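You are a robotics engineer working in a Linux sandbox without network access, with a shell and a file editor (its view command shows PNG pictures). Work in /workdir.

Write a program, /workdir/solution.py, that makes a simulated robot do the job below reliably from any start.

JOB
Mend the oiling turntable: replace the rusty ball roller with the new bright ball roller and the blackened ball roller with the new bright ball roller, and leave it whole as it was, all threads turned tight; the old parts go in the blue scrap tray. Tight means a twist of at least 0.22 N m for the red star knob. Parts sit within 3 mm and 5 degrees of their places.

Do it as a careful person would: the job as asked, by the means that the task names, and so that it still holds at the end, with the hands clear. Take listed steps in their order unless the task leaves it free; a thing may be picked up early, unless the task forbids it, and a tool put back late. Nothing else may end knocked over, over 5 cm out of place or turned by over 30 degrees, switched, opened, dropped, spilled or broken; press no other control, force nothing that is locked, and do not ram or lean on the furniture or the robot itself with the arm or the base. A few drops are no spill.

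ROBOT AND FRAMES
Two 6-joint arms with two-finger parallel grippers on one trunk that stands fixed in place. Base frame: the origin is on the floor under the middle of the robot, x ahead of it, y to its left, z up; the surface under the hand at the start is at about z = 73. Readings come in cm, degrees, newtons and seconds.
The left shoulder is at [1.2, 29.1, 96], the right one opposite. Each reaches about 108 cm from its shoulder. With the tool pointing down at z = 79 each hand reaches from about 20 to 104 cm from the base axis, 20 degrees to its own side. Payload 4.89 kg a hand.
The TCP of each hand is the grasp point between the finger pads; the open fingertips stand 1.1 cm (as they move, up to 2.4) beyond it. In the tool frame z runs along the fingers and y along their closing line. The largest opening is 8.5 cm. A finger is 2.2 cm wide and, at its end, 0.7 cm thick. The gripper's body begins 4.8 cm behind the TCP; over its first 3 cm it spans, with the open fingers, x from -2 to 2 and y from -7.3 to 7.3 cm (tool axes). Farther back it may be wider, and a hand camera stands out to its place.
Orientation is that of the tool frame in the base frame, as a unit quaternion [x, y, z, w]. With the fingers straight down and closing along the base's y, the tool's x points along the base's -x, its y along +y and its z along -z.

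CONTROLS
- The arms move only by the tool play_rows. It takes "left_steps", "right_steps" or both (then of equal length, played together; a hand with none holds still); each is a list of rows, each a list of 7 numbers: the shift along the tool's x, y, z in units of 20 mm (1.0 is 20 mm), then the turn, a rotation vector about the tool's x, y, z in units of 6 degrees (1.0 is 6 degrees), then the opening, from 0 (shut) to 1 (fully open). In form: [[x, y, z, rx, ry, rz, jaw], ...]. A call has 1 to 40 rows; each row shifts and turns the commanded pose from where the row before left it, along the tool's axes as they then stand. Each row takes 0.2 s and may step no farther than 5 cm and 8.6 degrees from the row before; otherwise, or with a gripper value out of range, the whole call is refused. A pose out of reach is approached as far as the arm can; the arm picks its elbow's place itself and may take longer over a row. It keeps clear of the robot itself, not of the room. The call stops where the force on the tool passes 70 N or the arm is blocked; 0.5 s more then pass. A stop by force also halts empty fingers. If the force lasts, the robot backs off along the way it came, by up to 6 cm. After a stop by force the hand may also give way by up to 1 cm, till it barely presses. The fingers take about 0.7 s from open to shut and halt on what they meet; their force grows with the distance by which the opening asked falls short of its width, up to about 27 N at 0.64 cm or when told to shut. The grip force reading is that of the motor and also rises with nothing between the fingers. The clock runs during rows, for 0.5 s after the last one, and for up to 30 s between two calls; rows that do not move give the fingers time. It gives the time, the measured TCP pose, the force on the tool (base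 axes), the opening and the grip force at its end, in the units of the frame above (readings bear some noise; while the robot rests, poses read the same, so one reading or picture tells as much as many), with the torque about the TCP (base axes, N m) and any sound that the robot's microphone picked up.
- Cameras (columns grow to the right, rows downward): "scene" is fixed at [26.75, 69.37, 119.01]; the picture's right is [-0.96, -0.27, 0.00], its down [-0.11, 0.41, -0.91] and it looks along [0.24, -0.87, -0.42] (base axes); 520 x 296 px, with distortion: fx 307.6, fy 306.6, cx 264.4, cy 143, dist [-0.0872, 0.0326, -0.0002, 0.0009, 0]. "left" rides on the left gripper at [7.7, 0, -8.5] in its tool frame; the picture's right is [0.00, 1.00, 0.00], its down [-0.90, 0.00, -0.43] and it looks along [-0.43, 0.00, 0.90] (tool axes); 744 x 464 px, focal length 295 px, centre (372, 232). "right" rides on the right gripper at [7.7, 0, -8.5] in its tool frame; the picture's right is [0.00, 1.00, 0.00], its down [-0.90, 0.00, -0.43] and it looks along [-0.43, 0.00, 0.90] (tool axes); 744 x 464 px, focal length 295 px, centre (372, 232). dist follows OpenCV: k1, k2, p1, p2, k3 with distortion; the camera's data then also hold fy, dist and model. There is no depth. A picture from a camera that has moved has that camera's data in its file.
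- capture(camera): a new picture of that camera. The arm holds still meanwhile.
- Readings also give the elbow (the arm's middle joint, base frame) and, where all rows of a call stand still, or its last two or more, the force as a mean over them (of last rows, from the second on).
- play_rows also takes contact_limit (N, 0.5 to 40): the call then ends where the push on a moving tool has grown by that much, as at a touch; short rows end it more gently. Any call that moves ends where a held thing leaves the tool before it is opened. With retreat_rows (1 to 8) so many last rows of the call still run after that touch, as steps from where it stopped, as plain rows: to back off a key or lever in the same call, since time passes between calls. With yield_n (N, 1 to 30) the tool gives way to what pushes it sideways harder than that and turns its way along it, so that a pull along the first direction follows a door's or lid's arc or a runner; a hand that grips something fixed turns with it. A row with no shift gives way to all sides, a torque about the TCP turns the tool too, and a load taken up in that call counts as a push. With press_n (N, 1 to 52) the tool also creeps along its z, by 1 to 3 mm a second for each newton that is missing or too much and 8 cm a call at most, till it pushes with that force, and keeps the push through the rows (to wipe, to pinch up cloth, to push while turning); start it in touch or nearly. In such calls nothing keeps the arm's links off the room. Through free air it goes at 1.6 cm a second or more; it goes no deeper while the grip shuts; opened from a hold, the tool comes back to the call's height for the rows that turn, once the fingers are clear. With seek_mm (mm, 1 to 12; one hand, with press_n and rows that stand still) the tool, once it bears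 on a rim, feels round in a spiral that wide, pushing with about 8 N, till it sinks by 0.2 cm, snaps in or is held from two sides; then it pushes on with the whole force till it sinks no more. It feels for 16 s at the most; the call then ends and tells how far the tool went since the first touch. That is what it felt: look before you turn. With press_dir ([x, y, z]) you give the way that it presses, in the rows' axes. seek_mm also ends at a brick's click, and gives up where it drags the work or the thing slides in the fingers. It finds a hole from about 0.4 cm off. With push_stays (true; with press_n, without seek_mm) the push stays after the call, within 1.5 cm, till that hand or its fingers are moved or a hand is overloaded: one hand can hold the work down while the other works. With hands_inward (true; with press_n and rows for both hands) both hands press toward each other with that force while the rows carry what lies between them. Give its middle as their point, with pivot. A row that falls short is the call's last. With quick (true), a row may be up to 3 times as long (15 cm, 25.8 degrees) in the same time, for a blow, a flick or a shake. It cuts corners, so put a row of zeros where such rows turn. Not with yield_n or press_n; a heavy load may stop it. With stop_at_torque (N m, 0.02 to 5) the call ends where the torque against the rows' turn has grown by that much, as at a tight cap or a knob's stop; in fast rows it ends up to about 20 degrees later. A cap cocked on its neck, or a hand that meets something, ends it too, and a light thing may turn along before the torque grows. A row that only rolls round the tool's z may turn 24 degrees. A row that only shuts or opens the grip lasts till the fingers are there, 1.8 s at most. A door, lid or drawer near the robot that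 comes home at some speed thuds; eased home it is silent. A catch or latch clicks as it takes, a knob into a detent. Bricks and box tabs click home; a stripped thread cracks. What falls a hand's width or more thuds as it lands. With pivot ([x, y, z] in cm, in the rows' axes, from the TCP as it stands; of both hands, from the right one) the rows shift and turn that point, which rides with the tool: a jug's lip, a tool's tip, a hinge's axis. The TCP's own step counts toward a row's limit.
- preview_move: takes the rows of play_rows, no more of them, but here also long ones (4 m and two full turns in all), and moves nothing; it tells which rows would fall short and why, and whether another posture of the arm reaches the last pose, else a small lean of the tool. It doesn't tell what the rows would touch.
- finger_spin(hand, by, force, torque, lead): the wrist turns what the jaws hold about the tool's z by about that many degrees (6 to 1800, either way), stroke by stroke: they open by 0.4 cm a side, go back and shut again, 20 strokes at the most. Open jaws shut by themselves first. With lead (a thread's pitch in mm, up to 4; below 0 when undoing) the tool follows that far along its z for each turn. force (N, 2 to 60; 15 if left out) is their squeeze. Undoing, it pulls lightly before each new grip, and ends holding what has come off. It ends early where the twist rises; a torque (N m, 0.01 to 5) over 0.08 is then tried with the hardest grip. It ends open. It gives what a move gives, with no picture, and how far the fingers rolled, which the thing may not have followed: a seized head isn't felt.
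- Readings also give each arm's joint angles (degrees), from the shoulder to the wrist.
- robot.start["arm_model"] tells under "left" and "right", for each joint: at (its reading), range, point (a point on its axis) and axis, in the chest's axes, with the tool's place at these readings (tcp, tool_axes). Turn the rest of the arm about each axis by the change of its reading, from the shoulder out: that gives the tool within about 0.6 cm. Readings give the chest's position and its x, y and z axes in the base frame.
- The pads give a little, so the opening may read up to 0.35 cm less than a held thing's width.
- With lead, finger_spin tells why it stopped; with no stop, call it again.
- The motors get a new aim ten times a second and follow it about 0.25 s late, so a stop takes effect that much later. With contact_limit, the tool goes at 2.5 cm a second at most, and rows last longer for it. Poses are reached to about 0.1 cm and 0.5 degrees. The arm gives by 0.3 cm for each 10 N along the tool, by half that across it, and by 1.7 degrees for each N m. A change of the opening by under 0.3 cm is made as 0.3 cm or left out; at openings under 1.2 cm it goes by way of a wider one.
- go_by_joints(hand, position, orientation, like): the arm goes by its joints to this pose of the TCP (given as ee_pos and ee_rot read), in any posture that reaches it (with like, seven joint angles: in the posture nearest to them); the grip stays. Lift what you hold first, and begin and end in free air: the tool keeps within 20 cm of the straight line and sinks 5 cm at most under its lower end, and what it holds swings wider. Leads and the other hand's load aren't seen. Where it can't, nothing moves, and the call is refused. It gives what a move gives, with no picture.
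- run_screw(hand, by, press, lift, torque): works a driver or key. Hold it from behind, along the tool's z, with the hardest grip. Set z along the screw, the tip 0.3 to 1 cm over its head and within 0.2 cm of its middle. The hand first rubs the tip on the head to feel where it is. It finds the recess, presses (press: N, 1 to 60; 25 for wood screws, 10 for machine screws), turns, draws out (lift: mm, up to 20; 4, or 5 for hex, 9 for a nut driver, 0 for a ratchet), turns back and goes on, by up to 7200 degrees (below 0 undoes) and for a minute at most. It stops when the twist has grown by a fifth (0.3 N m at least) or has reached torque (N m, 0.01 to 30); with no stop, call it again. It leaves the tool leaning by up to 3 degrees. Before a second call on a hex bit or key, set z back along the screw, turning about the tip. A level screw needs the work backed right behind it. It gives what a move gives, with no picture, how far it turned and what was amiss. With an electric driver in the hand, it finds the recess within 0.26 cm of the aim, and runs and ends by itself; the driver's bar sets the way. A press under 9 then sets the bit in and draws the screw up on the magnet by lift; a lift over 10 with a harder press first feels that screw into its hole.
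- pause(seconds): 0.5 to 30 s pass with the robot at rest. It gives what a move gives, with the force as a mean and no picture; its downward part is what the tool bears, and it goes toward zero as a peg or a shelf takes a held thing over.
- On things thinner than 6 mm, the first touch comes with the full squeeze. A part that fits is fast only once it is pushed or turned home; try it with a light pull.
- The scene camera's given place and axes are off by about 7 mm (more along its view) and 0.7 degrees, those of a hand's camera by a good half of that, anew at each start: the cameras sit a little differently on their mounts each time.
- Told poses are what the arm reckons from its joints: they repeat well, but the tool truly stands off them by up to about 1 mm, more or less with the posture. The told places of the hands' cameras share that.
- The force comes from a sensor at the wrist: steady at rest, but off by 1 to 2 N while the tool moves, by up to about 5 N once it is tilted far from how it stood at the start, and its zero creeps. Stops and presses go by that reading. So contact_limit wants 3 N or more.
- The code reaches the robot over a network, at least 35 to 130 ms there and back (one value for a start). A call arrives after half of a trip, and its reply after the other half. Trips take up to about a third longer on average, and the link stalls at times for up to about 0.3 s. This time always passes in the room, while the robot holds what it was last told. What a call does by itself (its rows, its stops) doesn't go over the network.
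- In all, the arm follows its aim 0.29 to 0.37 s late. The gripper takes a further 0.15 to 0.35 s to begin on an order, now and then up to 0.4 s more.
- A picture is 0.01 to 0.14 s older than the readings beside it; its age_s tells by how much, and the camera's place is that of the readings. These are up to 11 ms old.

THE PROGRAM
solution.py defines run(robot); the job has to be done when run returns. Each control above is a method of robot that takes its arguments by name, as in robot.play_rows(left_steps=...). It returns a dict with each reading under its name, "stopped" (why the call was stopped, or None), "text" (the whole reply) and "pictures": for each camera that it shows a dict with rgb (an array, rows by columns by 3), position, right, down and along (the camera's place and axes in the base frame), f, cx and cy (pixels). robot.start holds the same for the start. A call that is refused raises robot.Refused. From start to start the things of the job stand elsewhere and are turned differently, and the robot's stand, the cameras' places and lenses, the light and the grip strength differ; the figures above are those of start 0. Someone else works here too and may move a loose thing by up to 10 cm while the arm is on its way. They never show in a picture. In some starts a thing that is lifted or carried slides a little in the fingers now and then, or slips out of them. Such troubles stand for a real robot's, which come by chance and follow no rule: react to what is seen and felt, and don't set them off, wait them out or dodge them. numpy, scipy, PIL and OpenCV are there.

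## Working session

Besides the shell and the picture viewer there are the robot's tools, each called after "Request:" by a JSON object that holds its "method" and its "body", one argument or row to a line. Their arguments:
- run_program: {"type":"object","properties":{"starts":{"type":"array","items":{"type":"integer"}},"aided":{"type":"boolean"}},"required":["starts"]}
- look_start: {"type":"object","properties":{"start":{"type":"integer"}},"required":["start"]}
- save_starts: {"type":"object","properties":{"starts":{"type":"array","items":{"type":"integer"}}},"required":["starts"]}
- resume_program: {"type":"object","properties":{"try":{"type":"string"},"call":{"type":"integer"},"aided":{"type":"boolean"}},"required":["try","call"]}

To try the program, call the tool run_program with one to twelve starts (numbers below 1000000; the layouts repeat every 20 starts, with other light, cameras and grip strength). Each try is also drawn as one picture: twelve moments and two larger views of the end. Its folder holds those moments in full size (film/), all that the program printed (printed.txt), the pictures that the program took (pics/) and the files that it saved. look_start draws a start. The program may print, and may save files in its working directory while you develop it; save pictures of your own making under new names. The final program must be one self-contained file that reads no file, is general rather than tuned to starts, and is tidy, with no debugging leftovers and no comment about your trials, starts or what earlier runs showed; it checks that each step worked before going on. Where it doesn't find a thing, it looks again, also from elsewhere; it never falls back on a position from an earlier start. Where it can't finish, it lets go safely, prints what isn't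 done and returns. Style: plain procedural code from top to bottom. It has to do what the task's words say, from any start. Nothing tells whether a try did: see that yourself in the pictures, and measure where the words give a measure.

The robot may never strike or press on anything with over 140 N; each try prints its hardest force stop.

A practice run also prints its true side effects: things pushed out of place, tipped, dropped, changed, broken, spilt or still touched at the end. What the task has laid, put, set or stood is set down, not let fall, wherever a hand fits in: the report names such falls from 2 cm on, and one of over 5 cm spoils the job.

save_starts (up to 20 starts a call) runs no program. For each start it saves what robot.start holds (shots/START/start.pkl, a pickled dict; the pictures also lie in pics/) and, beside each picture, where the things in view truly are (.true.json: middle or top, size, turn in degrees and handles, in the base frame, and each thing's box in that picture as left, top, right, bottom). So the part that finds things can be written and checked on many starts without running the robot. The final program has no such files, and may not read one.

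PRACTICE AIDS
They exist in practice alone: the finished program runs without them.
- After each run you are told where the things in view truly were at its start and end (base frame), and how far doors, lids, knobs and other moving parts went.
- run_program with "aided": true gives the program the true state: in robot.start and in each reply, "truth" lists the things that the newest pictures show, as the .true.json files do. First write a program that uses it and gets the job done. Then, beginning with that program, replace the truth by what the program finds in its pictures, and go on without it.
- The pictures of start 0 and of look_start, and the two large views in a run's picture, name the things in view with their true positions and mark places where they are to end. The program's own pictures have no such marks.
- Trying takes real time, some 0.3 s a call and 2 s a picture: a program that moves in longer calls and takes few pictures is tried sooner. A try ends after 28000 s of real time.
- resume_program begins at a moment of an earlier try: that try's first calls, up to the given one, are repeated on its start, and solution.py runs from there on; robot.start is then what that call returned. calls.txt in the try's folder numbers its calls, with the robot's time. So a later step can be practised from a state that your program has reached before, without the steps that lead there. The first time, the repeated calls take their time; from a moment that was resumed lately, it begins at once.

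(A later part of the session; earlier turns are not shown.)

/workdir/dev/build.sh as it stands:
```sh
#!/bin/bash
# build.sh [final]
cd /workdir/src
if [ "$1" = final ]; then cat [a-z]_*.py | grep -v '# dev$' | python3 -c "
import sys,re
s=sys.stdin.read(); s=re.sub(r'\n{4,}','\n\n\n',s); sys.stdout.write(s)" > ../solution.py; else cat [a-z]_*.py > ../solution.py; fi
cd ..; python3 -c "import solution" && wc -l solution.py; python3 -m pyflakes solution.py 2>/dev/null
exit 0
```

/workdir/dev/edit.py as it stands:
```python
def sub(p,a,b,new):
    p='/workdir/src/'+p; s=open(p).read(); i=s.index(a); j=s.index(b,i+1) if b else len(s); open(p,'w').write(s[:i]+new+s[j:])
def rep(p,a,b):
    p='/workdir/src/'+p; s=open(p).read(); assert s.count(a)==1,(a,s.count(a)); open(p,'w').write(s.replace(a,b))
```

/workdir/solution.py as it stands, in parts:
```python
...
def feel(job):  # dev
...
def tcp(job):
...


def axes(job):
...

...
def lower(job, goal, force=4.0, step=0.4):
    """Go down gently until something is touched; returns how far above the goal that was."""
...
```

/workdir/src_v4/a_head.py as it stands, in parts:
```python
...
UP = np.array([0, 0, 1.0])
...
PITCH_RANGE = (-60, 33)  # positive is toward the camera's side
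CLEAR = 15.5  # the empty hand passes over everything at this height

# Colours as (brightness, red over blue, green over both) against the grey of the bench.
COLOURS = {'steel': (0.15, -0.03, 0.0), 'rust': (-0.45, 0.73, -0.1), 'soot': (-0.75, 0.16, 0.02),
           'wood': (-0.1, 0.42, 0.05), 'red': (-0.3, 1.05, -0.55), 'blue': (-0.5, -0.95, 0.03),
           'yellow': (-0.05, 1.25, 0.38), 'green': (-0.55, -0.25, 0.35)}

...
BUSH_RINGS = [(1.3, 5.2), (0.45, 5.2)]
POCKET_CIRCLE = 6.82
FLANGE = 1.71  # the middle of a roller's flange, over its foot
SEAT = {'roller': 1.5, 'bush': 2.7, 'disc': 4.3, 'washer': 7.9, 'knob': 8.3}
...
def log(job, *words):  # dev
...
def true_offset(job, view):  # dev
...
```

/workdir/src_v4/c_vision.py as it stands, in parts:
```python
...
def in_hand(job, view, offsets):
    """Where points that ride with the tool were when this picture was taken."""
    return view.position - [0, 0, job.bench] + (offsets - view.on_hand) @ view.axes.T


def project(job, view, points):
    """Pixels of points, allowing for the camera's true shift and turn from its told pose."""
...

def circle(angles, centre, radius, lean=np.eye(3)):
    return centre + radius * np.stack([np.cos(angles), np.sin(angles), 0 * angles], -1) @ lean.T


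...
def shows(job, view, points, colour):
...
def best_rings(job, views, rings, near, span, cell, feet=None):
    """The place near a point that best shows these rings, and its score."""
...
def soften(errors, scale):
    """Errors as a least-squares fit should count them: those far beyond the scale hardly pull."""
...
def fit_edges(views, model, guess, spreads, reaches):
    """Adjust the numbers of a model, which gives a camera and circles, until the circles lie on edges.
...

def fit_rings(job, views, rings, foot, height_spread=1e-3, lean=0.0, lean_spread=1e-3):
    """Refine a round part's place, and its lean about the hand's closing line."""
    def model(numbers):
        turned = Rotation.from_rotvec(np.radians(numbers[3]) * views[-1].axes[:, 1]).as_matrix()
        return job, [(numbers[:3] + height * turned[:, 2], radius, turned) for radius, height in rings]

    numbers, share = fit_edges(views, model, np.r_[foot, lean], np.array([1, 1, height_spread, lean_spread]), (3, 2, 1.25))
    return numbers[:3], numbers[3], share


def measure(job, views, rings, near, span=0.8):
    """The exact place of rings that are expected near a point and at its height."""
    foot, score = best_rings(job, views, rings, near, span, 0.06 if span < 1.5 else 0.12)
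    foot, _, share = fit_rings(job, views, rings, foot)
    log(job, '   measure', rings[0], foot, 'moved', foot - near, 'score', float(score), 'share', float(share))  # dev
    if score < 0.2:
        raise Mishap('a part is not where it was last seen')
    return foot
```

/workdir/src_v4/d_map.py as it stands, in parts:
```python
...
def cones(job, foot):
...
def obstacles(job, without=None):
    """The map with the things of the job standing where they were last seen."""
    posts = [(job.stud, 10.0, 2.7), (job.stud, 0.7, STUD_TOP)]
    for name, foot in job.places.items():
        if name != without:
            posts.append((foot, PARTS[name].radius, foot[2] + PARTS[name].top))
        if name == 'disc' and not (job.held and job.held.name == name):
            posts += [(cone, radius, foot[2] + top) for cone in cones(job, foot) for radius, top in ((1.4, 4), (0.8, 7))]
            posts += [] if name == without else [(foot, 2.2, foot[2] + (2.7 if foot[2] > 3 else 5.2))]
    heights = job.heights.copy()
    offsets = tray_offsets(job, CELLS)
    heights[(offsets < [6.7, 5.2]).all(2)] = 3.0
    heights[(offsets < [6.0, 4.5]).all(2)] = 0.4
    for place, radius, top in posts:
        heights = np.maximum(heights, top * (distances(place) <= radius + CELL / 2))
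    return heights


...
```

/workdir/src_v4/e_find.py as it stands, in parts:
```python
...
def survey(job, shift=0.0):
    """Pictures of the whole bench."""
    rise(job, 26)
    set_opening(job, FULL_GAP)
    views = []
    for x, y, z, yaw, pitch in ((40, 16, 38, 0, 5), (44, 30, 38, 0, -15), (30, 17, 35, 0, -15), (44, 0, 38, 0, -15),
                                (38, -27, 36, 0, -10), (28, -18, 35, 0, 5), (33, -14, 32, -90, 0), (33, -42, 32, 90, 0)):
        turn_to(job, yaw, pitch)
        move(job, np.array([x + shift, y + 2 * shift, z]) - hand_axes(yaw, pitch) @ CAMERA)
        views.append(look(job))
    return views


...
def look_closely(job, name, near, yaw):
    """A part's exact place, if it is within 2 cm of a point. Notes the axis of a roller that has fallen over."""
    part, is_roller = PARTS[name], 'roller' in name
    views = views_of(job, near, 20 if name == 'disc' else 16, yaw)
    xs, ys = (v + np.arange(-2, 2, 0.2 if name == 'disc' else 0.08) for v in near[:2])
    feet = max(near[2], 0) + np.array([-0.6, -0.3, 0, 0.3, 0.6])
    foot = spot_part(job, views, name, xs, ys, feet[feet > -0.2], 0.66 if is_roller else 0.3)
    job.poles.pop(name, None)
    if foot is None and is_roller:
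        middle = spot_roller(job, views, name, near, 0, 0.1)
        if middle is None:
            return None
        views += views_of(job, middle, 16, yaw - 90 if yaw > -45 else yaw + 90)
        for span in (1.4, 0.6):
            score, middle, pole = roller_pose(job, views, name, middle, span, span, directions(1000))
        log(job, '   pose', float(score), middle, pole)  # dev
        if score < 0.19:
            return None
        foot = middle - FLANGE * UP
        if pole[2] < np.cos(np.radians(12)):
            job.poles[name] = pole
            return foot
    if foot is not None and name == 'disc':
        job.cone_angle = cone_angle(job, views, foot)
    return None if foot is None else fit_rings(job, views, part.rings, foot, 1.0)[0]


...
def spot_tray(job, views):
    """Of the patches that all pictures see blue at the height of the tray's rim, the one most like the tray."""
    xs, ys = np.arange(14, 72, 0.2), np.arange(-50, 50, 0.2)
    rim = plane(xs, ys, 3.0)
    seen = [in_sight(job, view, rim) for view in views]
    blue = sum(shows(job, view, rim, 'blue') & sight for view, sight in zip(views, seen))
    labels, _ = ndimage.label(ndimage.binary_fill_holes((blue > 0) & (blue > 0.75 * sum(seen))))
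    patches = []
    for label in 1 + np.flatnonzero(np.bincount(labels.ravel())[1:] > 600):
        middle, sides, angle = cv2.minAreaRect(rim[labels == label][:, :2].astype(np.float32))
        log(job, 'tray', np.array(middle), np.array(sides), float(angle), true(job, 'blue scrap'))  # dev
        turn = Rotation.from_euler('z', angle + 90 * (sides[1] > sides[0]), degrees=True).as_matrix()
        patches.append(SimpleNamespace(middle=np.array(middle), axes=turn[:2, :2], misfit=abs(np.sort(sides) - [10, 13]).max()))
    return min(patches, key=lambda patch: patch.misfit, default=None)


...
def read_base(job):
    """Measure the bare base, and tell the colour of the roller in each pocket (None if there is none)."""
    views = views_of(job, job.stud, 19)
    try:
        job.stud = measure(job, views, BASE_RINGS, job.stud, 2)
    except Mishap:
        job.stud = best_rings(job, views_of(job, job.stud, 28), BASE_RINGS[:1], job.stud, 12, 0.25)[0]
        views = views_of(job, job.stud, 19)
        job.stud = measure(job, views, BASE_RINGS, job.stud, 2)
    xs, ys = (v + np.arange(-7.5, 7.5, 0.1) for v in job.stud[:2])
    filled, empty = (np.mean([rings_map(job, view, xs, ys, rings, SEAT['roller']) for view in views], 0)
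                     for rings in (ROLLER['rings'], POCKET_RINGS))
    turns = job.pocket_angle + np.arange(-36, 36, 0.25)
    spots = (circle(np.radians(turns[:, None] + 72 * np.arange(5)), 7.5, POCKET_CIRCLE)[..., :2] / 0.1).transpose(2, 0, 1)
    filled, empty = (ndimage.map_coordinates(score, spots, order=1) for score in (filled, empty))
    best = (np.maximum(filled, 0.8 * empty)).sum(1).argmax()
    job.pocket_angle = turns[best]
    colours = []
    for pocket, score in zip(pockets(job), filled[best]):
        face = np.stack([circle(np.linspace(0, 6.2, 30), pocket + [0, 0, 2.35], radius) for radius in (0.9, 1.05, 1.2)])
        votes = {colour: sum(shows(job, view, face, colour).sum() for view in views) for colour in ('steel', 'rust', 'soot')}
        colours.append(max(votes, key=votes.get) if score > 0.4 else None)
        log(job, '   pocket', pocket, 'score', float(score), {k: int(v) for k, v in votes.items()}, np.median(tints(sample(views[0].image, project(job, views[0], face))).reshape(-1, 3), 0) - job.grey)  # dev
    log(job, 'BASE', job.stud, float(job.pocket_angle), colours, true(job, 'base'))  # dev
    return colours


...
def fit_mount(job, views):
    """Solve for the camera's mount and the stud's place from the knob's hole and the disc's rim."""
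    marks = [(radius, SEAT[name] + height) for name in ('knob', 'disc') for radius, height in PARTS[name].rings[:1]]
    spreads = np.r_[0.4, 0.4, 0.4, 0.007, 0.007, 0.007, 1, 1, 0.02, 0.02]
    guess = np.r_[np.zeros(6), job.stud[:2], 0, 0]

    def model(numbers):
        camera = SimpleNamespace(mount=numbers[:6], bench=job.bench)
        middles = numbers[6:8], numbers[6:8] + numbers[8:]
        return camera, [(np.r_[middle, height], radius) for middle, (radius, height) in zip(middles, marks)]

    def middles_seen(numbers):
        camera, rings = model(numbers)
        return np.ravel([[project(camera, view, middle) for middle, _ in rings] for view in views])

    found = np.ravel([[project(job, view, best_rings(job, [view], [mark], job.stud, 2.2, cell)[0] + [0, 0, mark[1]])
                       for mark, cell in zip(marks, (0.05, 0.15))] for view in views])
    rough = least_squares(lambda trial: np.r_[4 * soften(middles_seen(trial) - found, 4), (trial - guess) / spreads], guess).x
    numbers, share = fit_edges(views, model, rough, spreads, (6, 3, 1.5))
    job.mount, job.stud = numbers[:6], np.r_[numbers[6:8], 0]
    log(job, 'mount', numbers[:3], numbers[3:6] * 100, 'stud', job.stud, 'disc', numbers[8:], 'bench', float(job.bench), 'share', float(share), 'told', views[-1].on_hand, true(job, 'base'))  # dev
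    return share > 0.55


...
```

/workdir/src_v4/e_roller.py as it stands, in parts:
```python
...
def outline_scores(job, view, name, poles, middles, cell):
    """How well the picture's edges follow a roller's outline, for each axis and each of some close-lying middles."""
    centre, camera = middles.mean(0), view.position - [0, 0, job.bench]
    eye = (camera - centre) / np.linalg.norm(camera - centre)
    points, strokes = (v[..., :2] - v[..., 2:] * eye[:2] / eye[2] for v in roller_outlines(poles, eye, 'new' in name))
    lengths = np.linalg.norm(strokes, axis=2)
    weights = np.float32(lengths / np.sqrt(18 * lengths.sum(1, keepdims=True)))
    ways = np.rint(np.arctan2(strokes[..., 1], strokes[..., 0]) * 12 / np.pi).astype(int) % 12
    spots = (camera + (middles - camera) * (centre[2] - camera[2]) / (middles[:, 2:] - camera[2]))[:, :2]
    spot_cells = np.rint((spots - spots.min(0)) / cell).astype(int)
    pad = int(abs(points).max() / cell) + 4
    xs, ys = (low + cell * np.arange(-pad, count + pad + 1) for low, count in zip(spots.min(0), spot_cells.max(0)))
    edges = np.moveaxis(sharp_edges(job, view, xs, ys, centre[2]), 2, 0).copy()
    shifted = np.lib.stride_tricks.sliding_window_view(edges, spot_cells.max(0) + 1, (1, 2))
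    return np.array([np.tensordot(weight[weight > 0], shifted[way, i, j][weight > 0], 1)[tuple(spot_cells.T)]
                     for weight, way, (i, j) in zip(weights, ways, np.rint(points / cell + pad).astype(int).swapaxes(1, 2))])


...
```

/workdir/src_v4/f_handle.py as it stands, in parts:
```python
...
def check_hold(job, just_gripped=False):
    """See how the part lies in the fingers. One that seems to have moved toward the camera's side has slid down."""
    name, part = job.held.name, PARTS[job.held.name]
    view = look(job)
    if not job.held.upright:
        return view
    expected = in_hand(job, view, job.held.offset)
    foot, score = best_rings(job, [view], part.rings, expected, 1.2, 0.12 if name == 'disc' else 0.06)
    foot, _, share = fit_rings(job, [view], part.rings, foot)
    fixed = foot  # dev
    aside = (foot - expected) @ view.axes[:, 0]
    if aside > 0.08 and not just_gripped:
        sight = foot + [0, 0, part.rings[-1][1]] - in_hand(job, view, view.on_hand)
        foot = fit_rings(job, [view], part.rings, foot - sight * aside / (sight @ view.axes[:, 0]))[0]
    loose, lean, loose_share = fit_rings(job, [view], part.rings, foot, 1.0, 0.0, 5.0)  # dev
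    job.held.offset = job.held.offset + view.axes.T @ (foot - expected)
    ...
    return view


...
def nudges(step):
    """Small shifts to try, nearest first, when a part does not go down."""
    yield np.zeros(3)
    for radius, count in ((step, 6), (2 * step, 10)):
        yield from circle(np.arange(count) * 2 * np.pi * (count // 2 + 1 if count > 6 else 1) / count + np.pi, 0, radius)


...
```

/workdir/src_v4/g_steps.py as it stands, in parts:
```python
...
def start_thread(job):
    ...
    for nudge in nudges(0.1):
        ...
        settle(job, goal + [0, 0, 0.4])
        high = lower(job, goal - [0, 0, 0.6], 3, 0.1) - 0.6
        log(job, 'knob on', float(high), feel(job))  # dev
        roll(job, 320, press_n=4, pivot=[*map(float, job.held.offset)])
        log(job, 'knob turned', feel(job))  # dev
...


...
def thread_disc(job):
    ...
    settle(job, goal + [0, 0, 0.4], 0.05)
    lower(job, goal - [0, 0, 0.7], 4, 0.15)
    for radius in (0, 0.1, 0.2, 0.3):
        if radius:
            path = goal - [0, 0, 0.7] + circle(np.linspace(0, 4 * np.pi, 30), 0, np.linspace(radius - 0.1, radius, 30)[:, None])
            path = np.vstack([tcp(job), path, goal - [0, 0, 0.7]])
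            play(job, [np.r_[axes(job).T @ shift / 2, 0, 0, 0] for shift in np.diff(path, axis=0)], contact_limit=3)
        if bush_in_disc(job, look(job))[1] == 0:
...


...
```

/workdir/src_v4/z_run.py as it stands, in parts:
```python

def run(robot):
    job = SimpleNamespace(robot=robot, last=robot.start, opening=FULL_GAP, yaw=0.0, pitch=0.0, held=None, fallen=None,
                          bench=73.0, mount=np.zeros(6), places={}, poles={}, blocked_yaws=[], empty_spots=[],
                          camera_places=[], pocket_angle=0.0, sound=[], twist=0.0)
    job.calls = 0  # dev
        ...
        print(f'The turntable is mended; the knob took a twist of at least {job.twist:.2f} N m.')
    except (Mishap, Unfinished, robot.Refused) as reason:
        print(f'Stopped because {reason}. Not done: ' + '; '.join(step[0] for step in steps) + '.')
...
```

```bash
cd /workdir && cat > /tmp/tidy.py <<'EOF'
exec(open('/workdir/dev/edit.py').read())
rep('c_vision.py', """def circle(angles, centre, radius, lean=np.eye(3)):
    return centre + radius * np.stack([np.cos(angles), np.sin(angles), 0 * angles], -1) @ lean.T
""", """def circle(angles, centre, radius):
    return centre + radius * np.stack([np.cos(angles), np.sin(angles), 0 * angles], -1)
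""")
sub('c_vision.py', 'def fit_rings(', 'def measure(', '''def fit_rings(job, views, rings, foot, height_spread=1e-3):
    """Refine a round part's place. Its height stays as it is unless it is given some spread."""
    def model(place):
        return job, [(place + height * UP, radius) for radius, height in rings]

    return fit_edges(views, model, foot, np.array([1, 1, height_spread]), (3, 2, 1.25))[0]


''')
rep('c_vision.py', "    foot, _, share = fit_rings(job, views, rings, foot)\n", "    foot = fit_rings(job, views, rings, foot)\n")
rep('c_vision.py', ", 'score', float(score), 'share', float(share))  # dev", ", 'score', float(score))  # dev")
rep('e_find.py', "fit_rings(job, views, part.rings, foot, 1.0)[0]", "fit_rings(job, views, part.rings, foot, 1.0)")
sub('f_handle.py', "    foot, score = best_rings(job, [view], part.rings, expected", "    return view\n\n\ndef let_go", """    foot = best_rings(job, [view], part.rings, expected, 1.2, 0.12 if name == 'disc' else 0.06)[0]
    foot = fit_rings(job, [view], part.rings, foot)
    fixed = foot  # dev
    aside = (foot - expected) @ view.axes[:, 0]
    if aside > 0.08 and not just_gripped:
        sight = foot + [0, 0, part.rings[-1][1]] - in_hand(job, view, view.on_hand)
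        foot = fit_rings(job, [view], part.rings, foot - sight * aside / (sight @ view.axes[:, 0]))
    job.held.offset = job.held.offset + view.axes.T @ (foot - expected)
    log(job, 'HOLD', name, 'fixed', view.axes.T @ (fixed - expected), 'offset', job.held.offset, true_offset(job, view), 'SLID' if aside > 0.08 and not just_gripped else '')  # dev
""")
rep('d_map.py', """            posts += [(cone, radius, foot[2] + top) for cone in cones(job, foot) for radius, top in ((1.4, 4), (0.8, 7))]
""", """            posts += [(cone, radius, foot[2] + top) for cone in cones(job, foot) for radius, top in CONE_STEPS]
""")
rep('a_head.py', "POCKET_CIRCLE = 6.82\n", "CONE_STEPS = [(1.4, 4), (0.8, 7)]\nPOCKET_CIRCLE = 6.82\n")
rep('e_find.py', """    for x, y, z, yaw, pitch in ((40, 16, 38, 0, 5), (44, 30, 38, 0, -15), (30, 17, 35, 0, -15), (44, 0, 38, 0, -15),
                                (38, -27, 36, 0, -10), (28, -18, 35, 0, 5), (33, -14, 32, -90, 0), (33, -42, 32, 90, 0)):
""", """    for x, y, z, yaw, pitch in SURVEY:
""")
rep('a_head.py', "CLEAR = 15.5  # the empty hand passes over everything at this height\n", """CLEAR = 15.5  # the empty hand passes over everything at this height

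# Places of the camera, with the hand's yaw and pitch, from which it sees the whole bench.
SURVEY = [(40, 16, 38, 0, 5), (44, 30, 38, 0, -15), (30, 17, 35, 0, -15), (44, 0, 38, 0, -15),
          (38, -27, 36, 0, -10), (28, -18, 35, 0, 5), (33, -14, 32, -90, 0), (33, -42, 32, 90, 0)]
""")
rep('e_find.py', """        patches.append(SimpleNamespace(middle=np.array(middle), axes=turn[:2, :2], misfit=abs(np.sort(sides) - [10, 13]).max()))
""", """        misfit = abs(np.sort(sides) - [10, 13]).max()
        patches.append(SimpleNamespace(middle=np.array(middle), axes=turn[:2, :2], misfit=misfit))
""")
rep('e_find.py', """    spots = (circle(np.radians(turns[:, None] + 72 * np.arange(5)), 7.5, POCKET_CIRCLE)[..., :2] / 0.1).transpose(2, 0, 1)
""", """    angles = np.radians(turns[:, None] + 72 * np.arange(5))
    spots = (circle(angles, 7.5, POCKET_CIRCLE)[..., :2] / 0.1).transpose(2, 0, 1)
""")
rep('e_find.py', """        votes = {colour: sum(shows(job, view, face, colour).sum() for view in views) for colour in ('steel', 'rust', 'soot')}
""", """        votes = {colour: sum(shows(job, view, face, colour).sum() for view in views)
                 for colour in ('steel', 'rust', 'soot')}
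""")
rep('e_find.py', """    rough = least_squares(lambda trial: np.r_[4 * soften(middles_seen(trial) - found, 4), (trial - guess) / spreads], guess).x
""", """    rough = least_squares(
        lambda trial: np.r_[4 * soften(middles_seen(trial) - found, 4), (trial - guess) / spreads], guess).x
""")
rep('e_roller.py', """    return np.array([np.tensordot(weight[weight > 0], shifted[way, i, j][weight > 0], 1)[tuple(spot_cells.T)]
                     for weight, way, (i, j) in zip(weights, ways, np.rint(points / cell + pad).astype(int).swapaxes(1, 2))])
""", """    point_cells = np.rint(points / cell + pad).astype(int).swapaxes(1, 2)
    return np.array([np.tensordot(weight[weight > 0], shifted[way, i, j][weight > 0], 1)[tuple(spot_cells.T)]
                     for weight, way, (i, j) in zip(weights, ways, point_cells)])
""")
rep('f_handle.py', """    for radius, count in ((step, 6), (2 * step, 10)):
        yield from circle(np.arange(count) * 2 * np.pi * (count // 2 + 1 if count > 6 else 1) / count + np.pi, 0, radius)
""", """    yield from circle(np.radians(180 + 60 * np.arange(6)), 0, step)
    yield from circle(np.radians(180 + 108 * np.arange(10)), 0, 2 * step)
""")
rep('g_steps.py', """    lower(job, goal - [0, 0, 0.7], 4, 0.15)
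    for radius in (0, 0.1, 0.2, 0.3):
        if radius:
            path = goal - [0, 0, 0.7] + circle(np.linspace(0, 4 * np.pi, 30), 0, np.linspace(radius - 0.1, radius, 30)[:, None])
            path = np.vstack([tcp(job), path, goal - [0, 0, 0.7]])
""", """    threaded = goal - [0, 0, 0.7]
    lower(job, threaded, 4, 0.15)
    for radius in (0, 0.1, 0.2, 0.3):
        if radius:
            spiral = circle(np.linspace(0, 4 * np.pi, 30), threaded, np.linspace(radius - 0.1, radius, 30)[:, None])
            path = np.vstack([tcp(job), spiral, threaded])
""")
rep('z_run.py', "    except (Mishap, Unfinished, robot.Refused) as reason:", "    except (Mishap, Unfinished, robot.Refused, ValueError, cv2.error) as reason:")
rep('z_run.py', "\ndef run(robot):\n", "\n\ndef run(robot):\n")
EOF
python3 /tmp/tidy.py && bash dev/build.sh final && awk 'length>120 {print FILENAME": "FNR": "length}' solution.py; grep -n "log(\|job.calls\|open(\|truth\|# dev\|import " solution.py
cat > dev/lint.py <<'EOF'
import ast,sys,builtins,collections
src=open('/workdir/solution.py').read(); tree=ast.parse(src)
loads=collections.Counter(n.id for n in ast.walk(tree) if isinstance(n,ast.Name) and isinstance(n.ctx,ast.Load))
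top=set()
for n in tree.body:
    if isinstance(n,(ast.FunctionDef,ast.ClassDef)): top.add(n.name)
    elif isinstance(n,ast.Assign):
        for t in n.targets:
            for m in ast.walk(t):
                if isinstance(m,ast.Name): top.add(m.id)
    elif isinstance(n,(ast.Import,ast.ImportFrom)):
        for a in n.names: top.add(a.asname or a.name)
print('unused top:',[t for t in top if not loads[t] and t!='run'])
for f in tree.body:
    if isinstance(f,ast.FunctionDef):
        st={n.id for n in ast.walk(f) if isinstance(n,ast.Name) and isinstance(n.ctx,ast.Store)}|{n.arg for n in ast.walk(f) if isinstance(n,ast.arg)}|{n.name for n in ast.walk(f) if isinstance(n,ast.FunctionDef) and n is not f}|{n.name for n in ast.walk(f) if isinstance(n,ast.ExceptHandler) and n.name}
        ld={n.id for n in ast.walk(f) if isinstance(n,ast.Name) and isinstance(n.ctx,ast.Load)}
        un=[s for s in st-ld if s!='_']
        und=[s for s in ld-st-top if not hasattr(builtins,s)]
        if un or und: print(f.name,'unused',un,'undefined',und)
at_s={n.attr for n in ast.walk(tree) if isinstance(n,ast.Attribute) and isinstance(n.ctx,ast.Store)}
at_l={n.attr for n in ast.walk(tree) if isinstance(n,ast.Attribute) and isinstance(n.ctx,ast.Load)}
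print('attrs stored not loaded',at_s-at_l)
EOF
python3 dev/lint.py
```

```text
1448 solution.py
7:from types import SimpleNamespace
9:import cv2
10:import numpy as np
11:from scipy import ndimage
12:from scipy.optimize import least_squares
13:from scipy.spatial.transform import Rotation
273:    red, green, blue = np.moveaxis(np.log(np.maximum(image, 0) + 12.0), -1, 0)
884:    level = np.log(np.maximum(sample(view.image, project(job, view, plane(xs, ys, height))), 0) + 20)
unused top: []
start_thread unused ['high'] undefined []
attrs stored not loaded set()
```

```bash
cd /workdir && python3 - <<'EOF'
exec(open('/workdir/dev/edit.py').read())
rep('g_steps.py', """        high = lower(job, goal - [0, 0, 0.6], 3, 0.1) - 0.6
        log(job, 'knob on', float(high), feel(job))  # dev
""", """        lower(job, goal - [0, 0, 0.6], 3, 0.1)
        log(job, 'knob on', feel(job))  # dev
""")
EOF
bash dev/build.sh; bash dev/build.sh final; python3 dev/lint.py; grep -n '#' solution.py | grep -v -- '-----'; sed -n 60,80p solution.py; tail -50 solution.py; python3 - <<'EOF'
import re
s=open('/workdir/solution.py').read()
print([ (s[:m.start()].count('\n')+1, len(m.group(1))) for m in re.finditer(r'[^\n](\n+)(?=def |class |# ---)', s) if len(m.group(1))!=3])
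EOF
```

```text
1527 solution.py
1448 solution.py
unused top: []
attrs stored not loaded set()
17:CAMERA = np.array([7.7, 0.0, -8.5])  # roughly where it rides on the hand
22:PITCH_RANGE = (-60, 33)  # positive is toward the camera's side
23:CLEAR = 15.5  # the empty hand passes over everything at this height
25:# Places of the camera, with the hand's yaw and pitch, from which it sees the whole bench.
29:# Colours as (brightness, red over blue, green over both) against the grey of the bench.
34:# rings: round edges as (radius, height); face: a band of one colour as (inner, outer radius, height);
35:# grip: the TCP's height over the part's underside; width: what the fingers close on.
52:FLANGE = 1.71  # the middle of a roller's flange, over its foot
396:    slack = np.clip((255 - smooth.max(2)) / 30, 0.3, 1)  # contrast fades where the picture is nearly white
435:    job.heights[:np.argmax((job.heights == 0).sum(1) > 120)] = 0.5  # nothing stands before the bench's front edge
444:    job.heights[slender] = np.maximum(job.heights[slender], 12)  # the top of a slender thing is easily missed
934:    leaning = np.where((floor > 1) & (poles[:, 2:] > 0.3), 0.95, 0.75)  # its foot may have caught in a hole
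1179:        play(job, [[0, 0, 0, 0, 0, -1]] * 8, press_n=8)  # the push keeps the base from turning along
CELLS = np.stack(np.meshgrid(MAP_X, MAP_Y, indexing='ij'), -1)
LEVELS = np.r_[0:13, 14:22:2]
UNSEEN, WALL = 28.0, 80.0


class Mishap(Exception):
    """A step went wrong in a way that a new look and another try may mend."""


class Unfinished(Exception):
    """The job cannot go on."""


# ---------------------------------------------------------------- moving the hand

def hand_axes(yaw, pitch=0.0):
    return Rotation.from_euler('ZY', [yaw, -pitch], degrees=True).as_matrix() @ DOWN


def tcp(job):
    return np.array(job.last['left_ee_pos'], float) - [0, 0, job.bench]

def fit_knob(job):
    def put():
        carry_to(job, job.stud + [0, 0, STUD_TOP], 0)
        go(job, hand_for(job, job.stud + [0, 0, STUD_TOP + 4.5]))
        washer = measure(job, [check_hold(job)], PARTS['washer'].rings, job.stud + [0, 0, SEAT['washer']])
        job.stud = washer * [1, 1, 0]
        run_down(job, start_thread(job))
        job.places['knob'] = job.stud + [0, 0, SEAT['knob']]
        tighten(job)

    bring(job, 'knob', lambda foot: job.twist >= TIGHT and on_stud(job, foot, 'knob'), put, unscrew)


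def clear_hand(job):
    """Leave the hand empty and well above the bench. What finds no free spot is lowered until it rests."""
    try:
        put_aside(job)
    except (Mishap, Unfinished):
        if job.held:
            lower(job, np.r_[tcp(job)[:2], 1.0], 3, 0.3)
            let_go(job)
    move(job, np.r_[tcp(job)[:2], max(tcp(job)[2], 24)])


def run(robot):
    job = SimpleNamespace(robot=robot, last=robot.start, opening=FULL_GAP, yaw=0.0, pitch=0.0, held=None, fallen=None,
                          bench=73.0, mount=np.zeros(6), places={}, poles={}, blocked_yaws=[], empty_spots=[],
                          camera_places=[], pocket_angle=0.0, sound=[], twist=0.0)
    steps = [('find the things of the job', get_bearings),
             ('take off the knob', park, 'knob', unscrew),
             ('take off the washer', park, 'washer'),
             ('take off the disc', park, 'disc'),
             ('find the worn rollers', identify_rollers),
             ('replace the rusty roller', replace_roller, 'rusty roller', 'first new roller'),
             ('replace the blackened roller', replace_roller, 'blackened roller', 'second new roller'),
             ('put back the disc', fit_disc),
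             ('put back the washer', fit_washer),
             ('screw the knob tight', fit_knob)]
    try:
        while steps:
            steps[0][1](job, *steps[0][2:])
            steps.pop(0)
        print(f'The turntable is mended; the knob took a twist of at least {job.twist:.2f} N m.')
    except (Mishap, Unfinished, robot.Refused, ValueError, cv2.error) as reason:
        print(f'Stopped because {reason}. Not done: ' + '; '.join(step[0] for step in steps) + '.')
    try:
        clear_hand(job)
    except (Mishap, robot.Refused) as reason:
        print(f'The hand could not be cleared because {reason}.')
[(73, 2), (214, 2), (380, 2), (573, 2), (768, 2), (844, 2), (949, 2), (951, 2), (1147, 2), (1149, 2), (1243, 2)]
```

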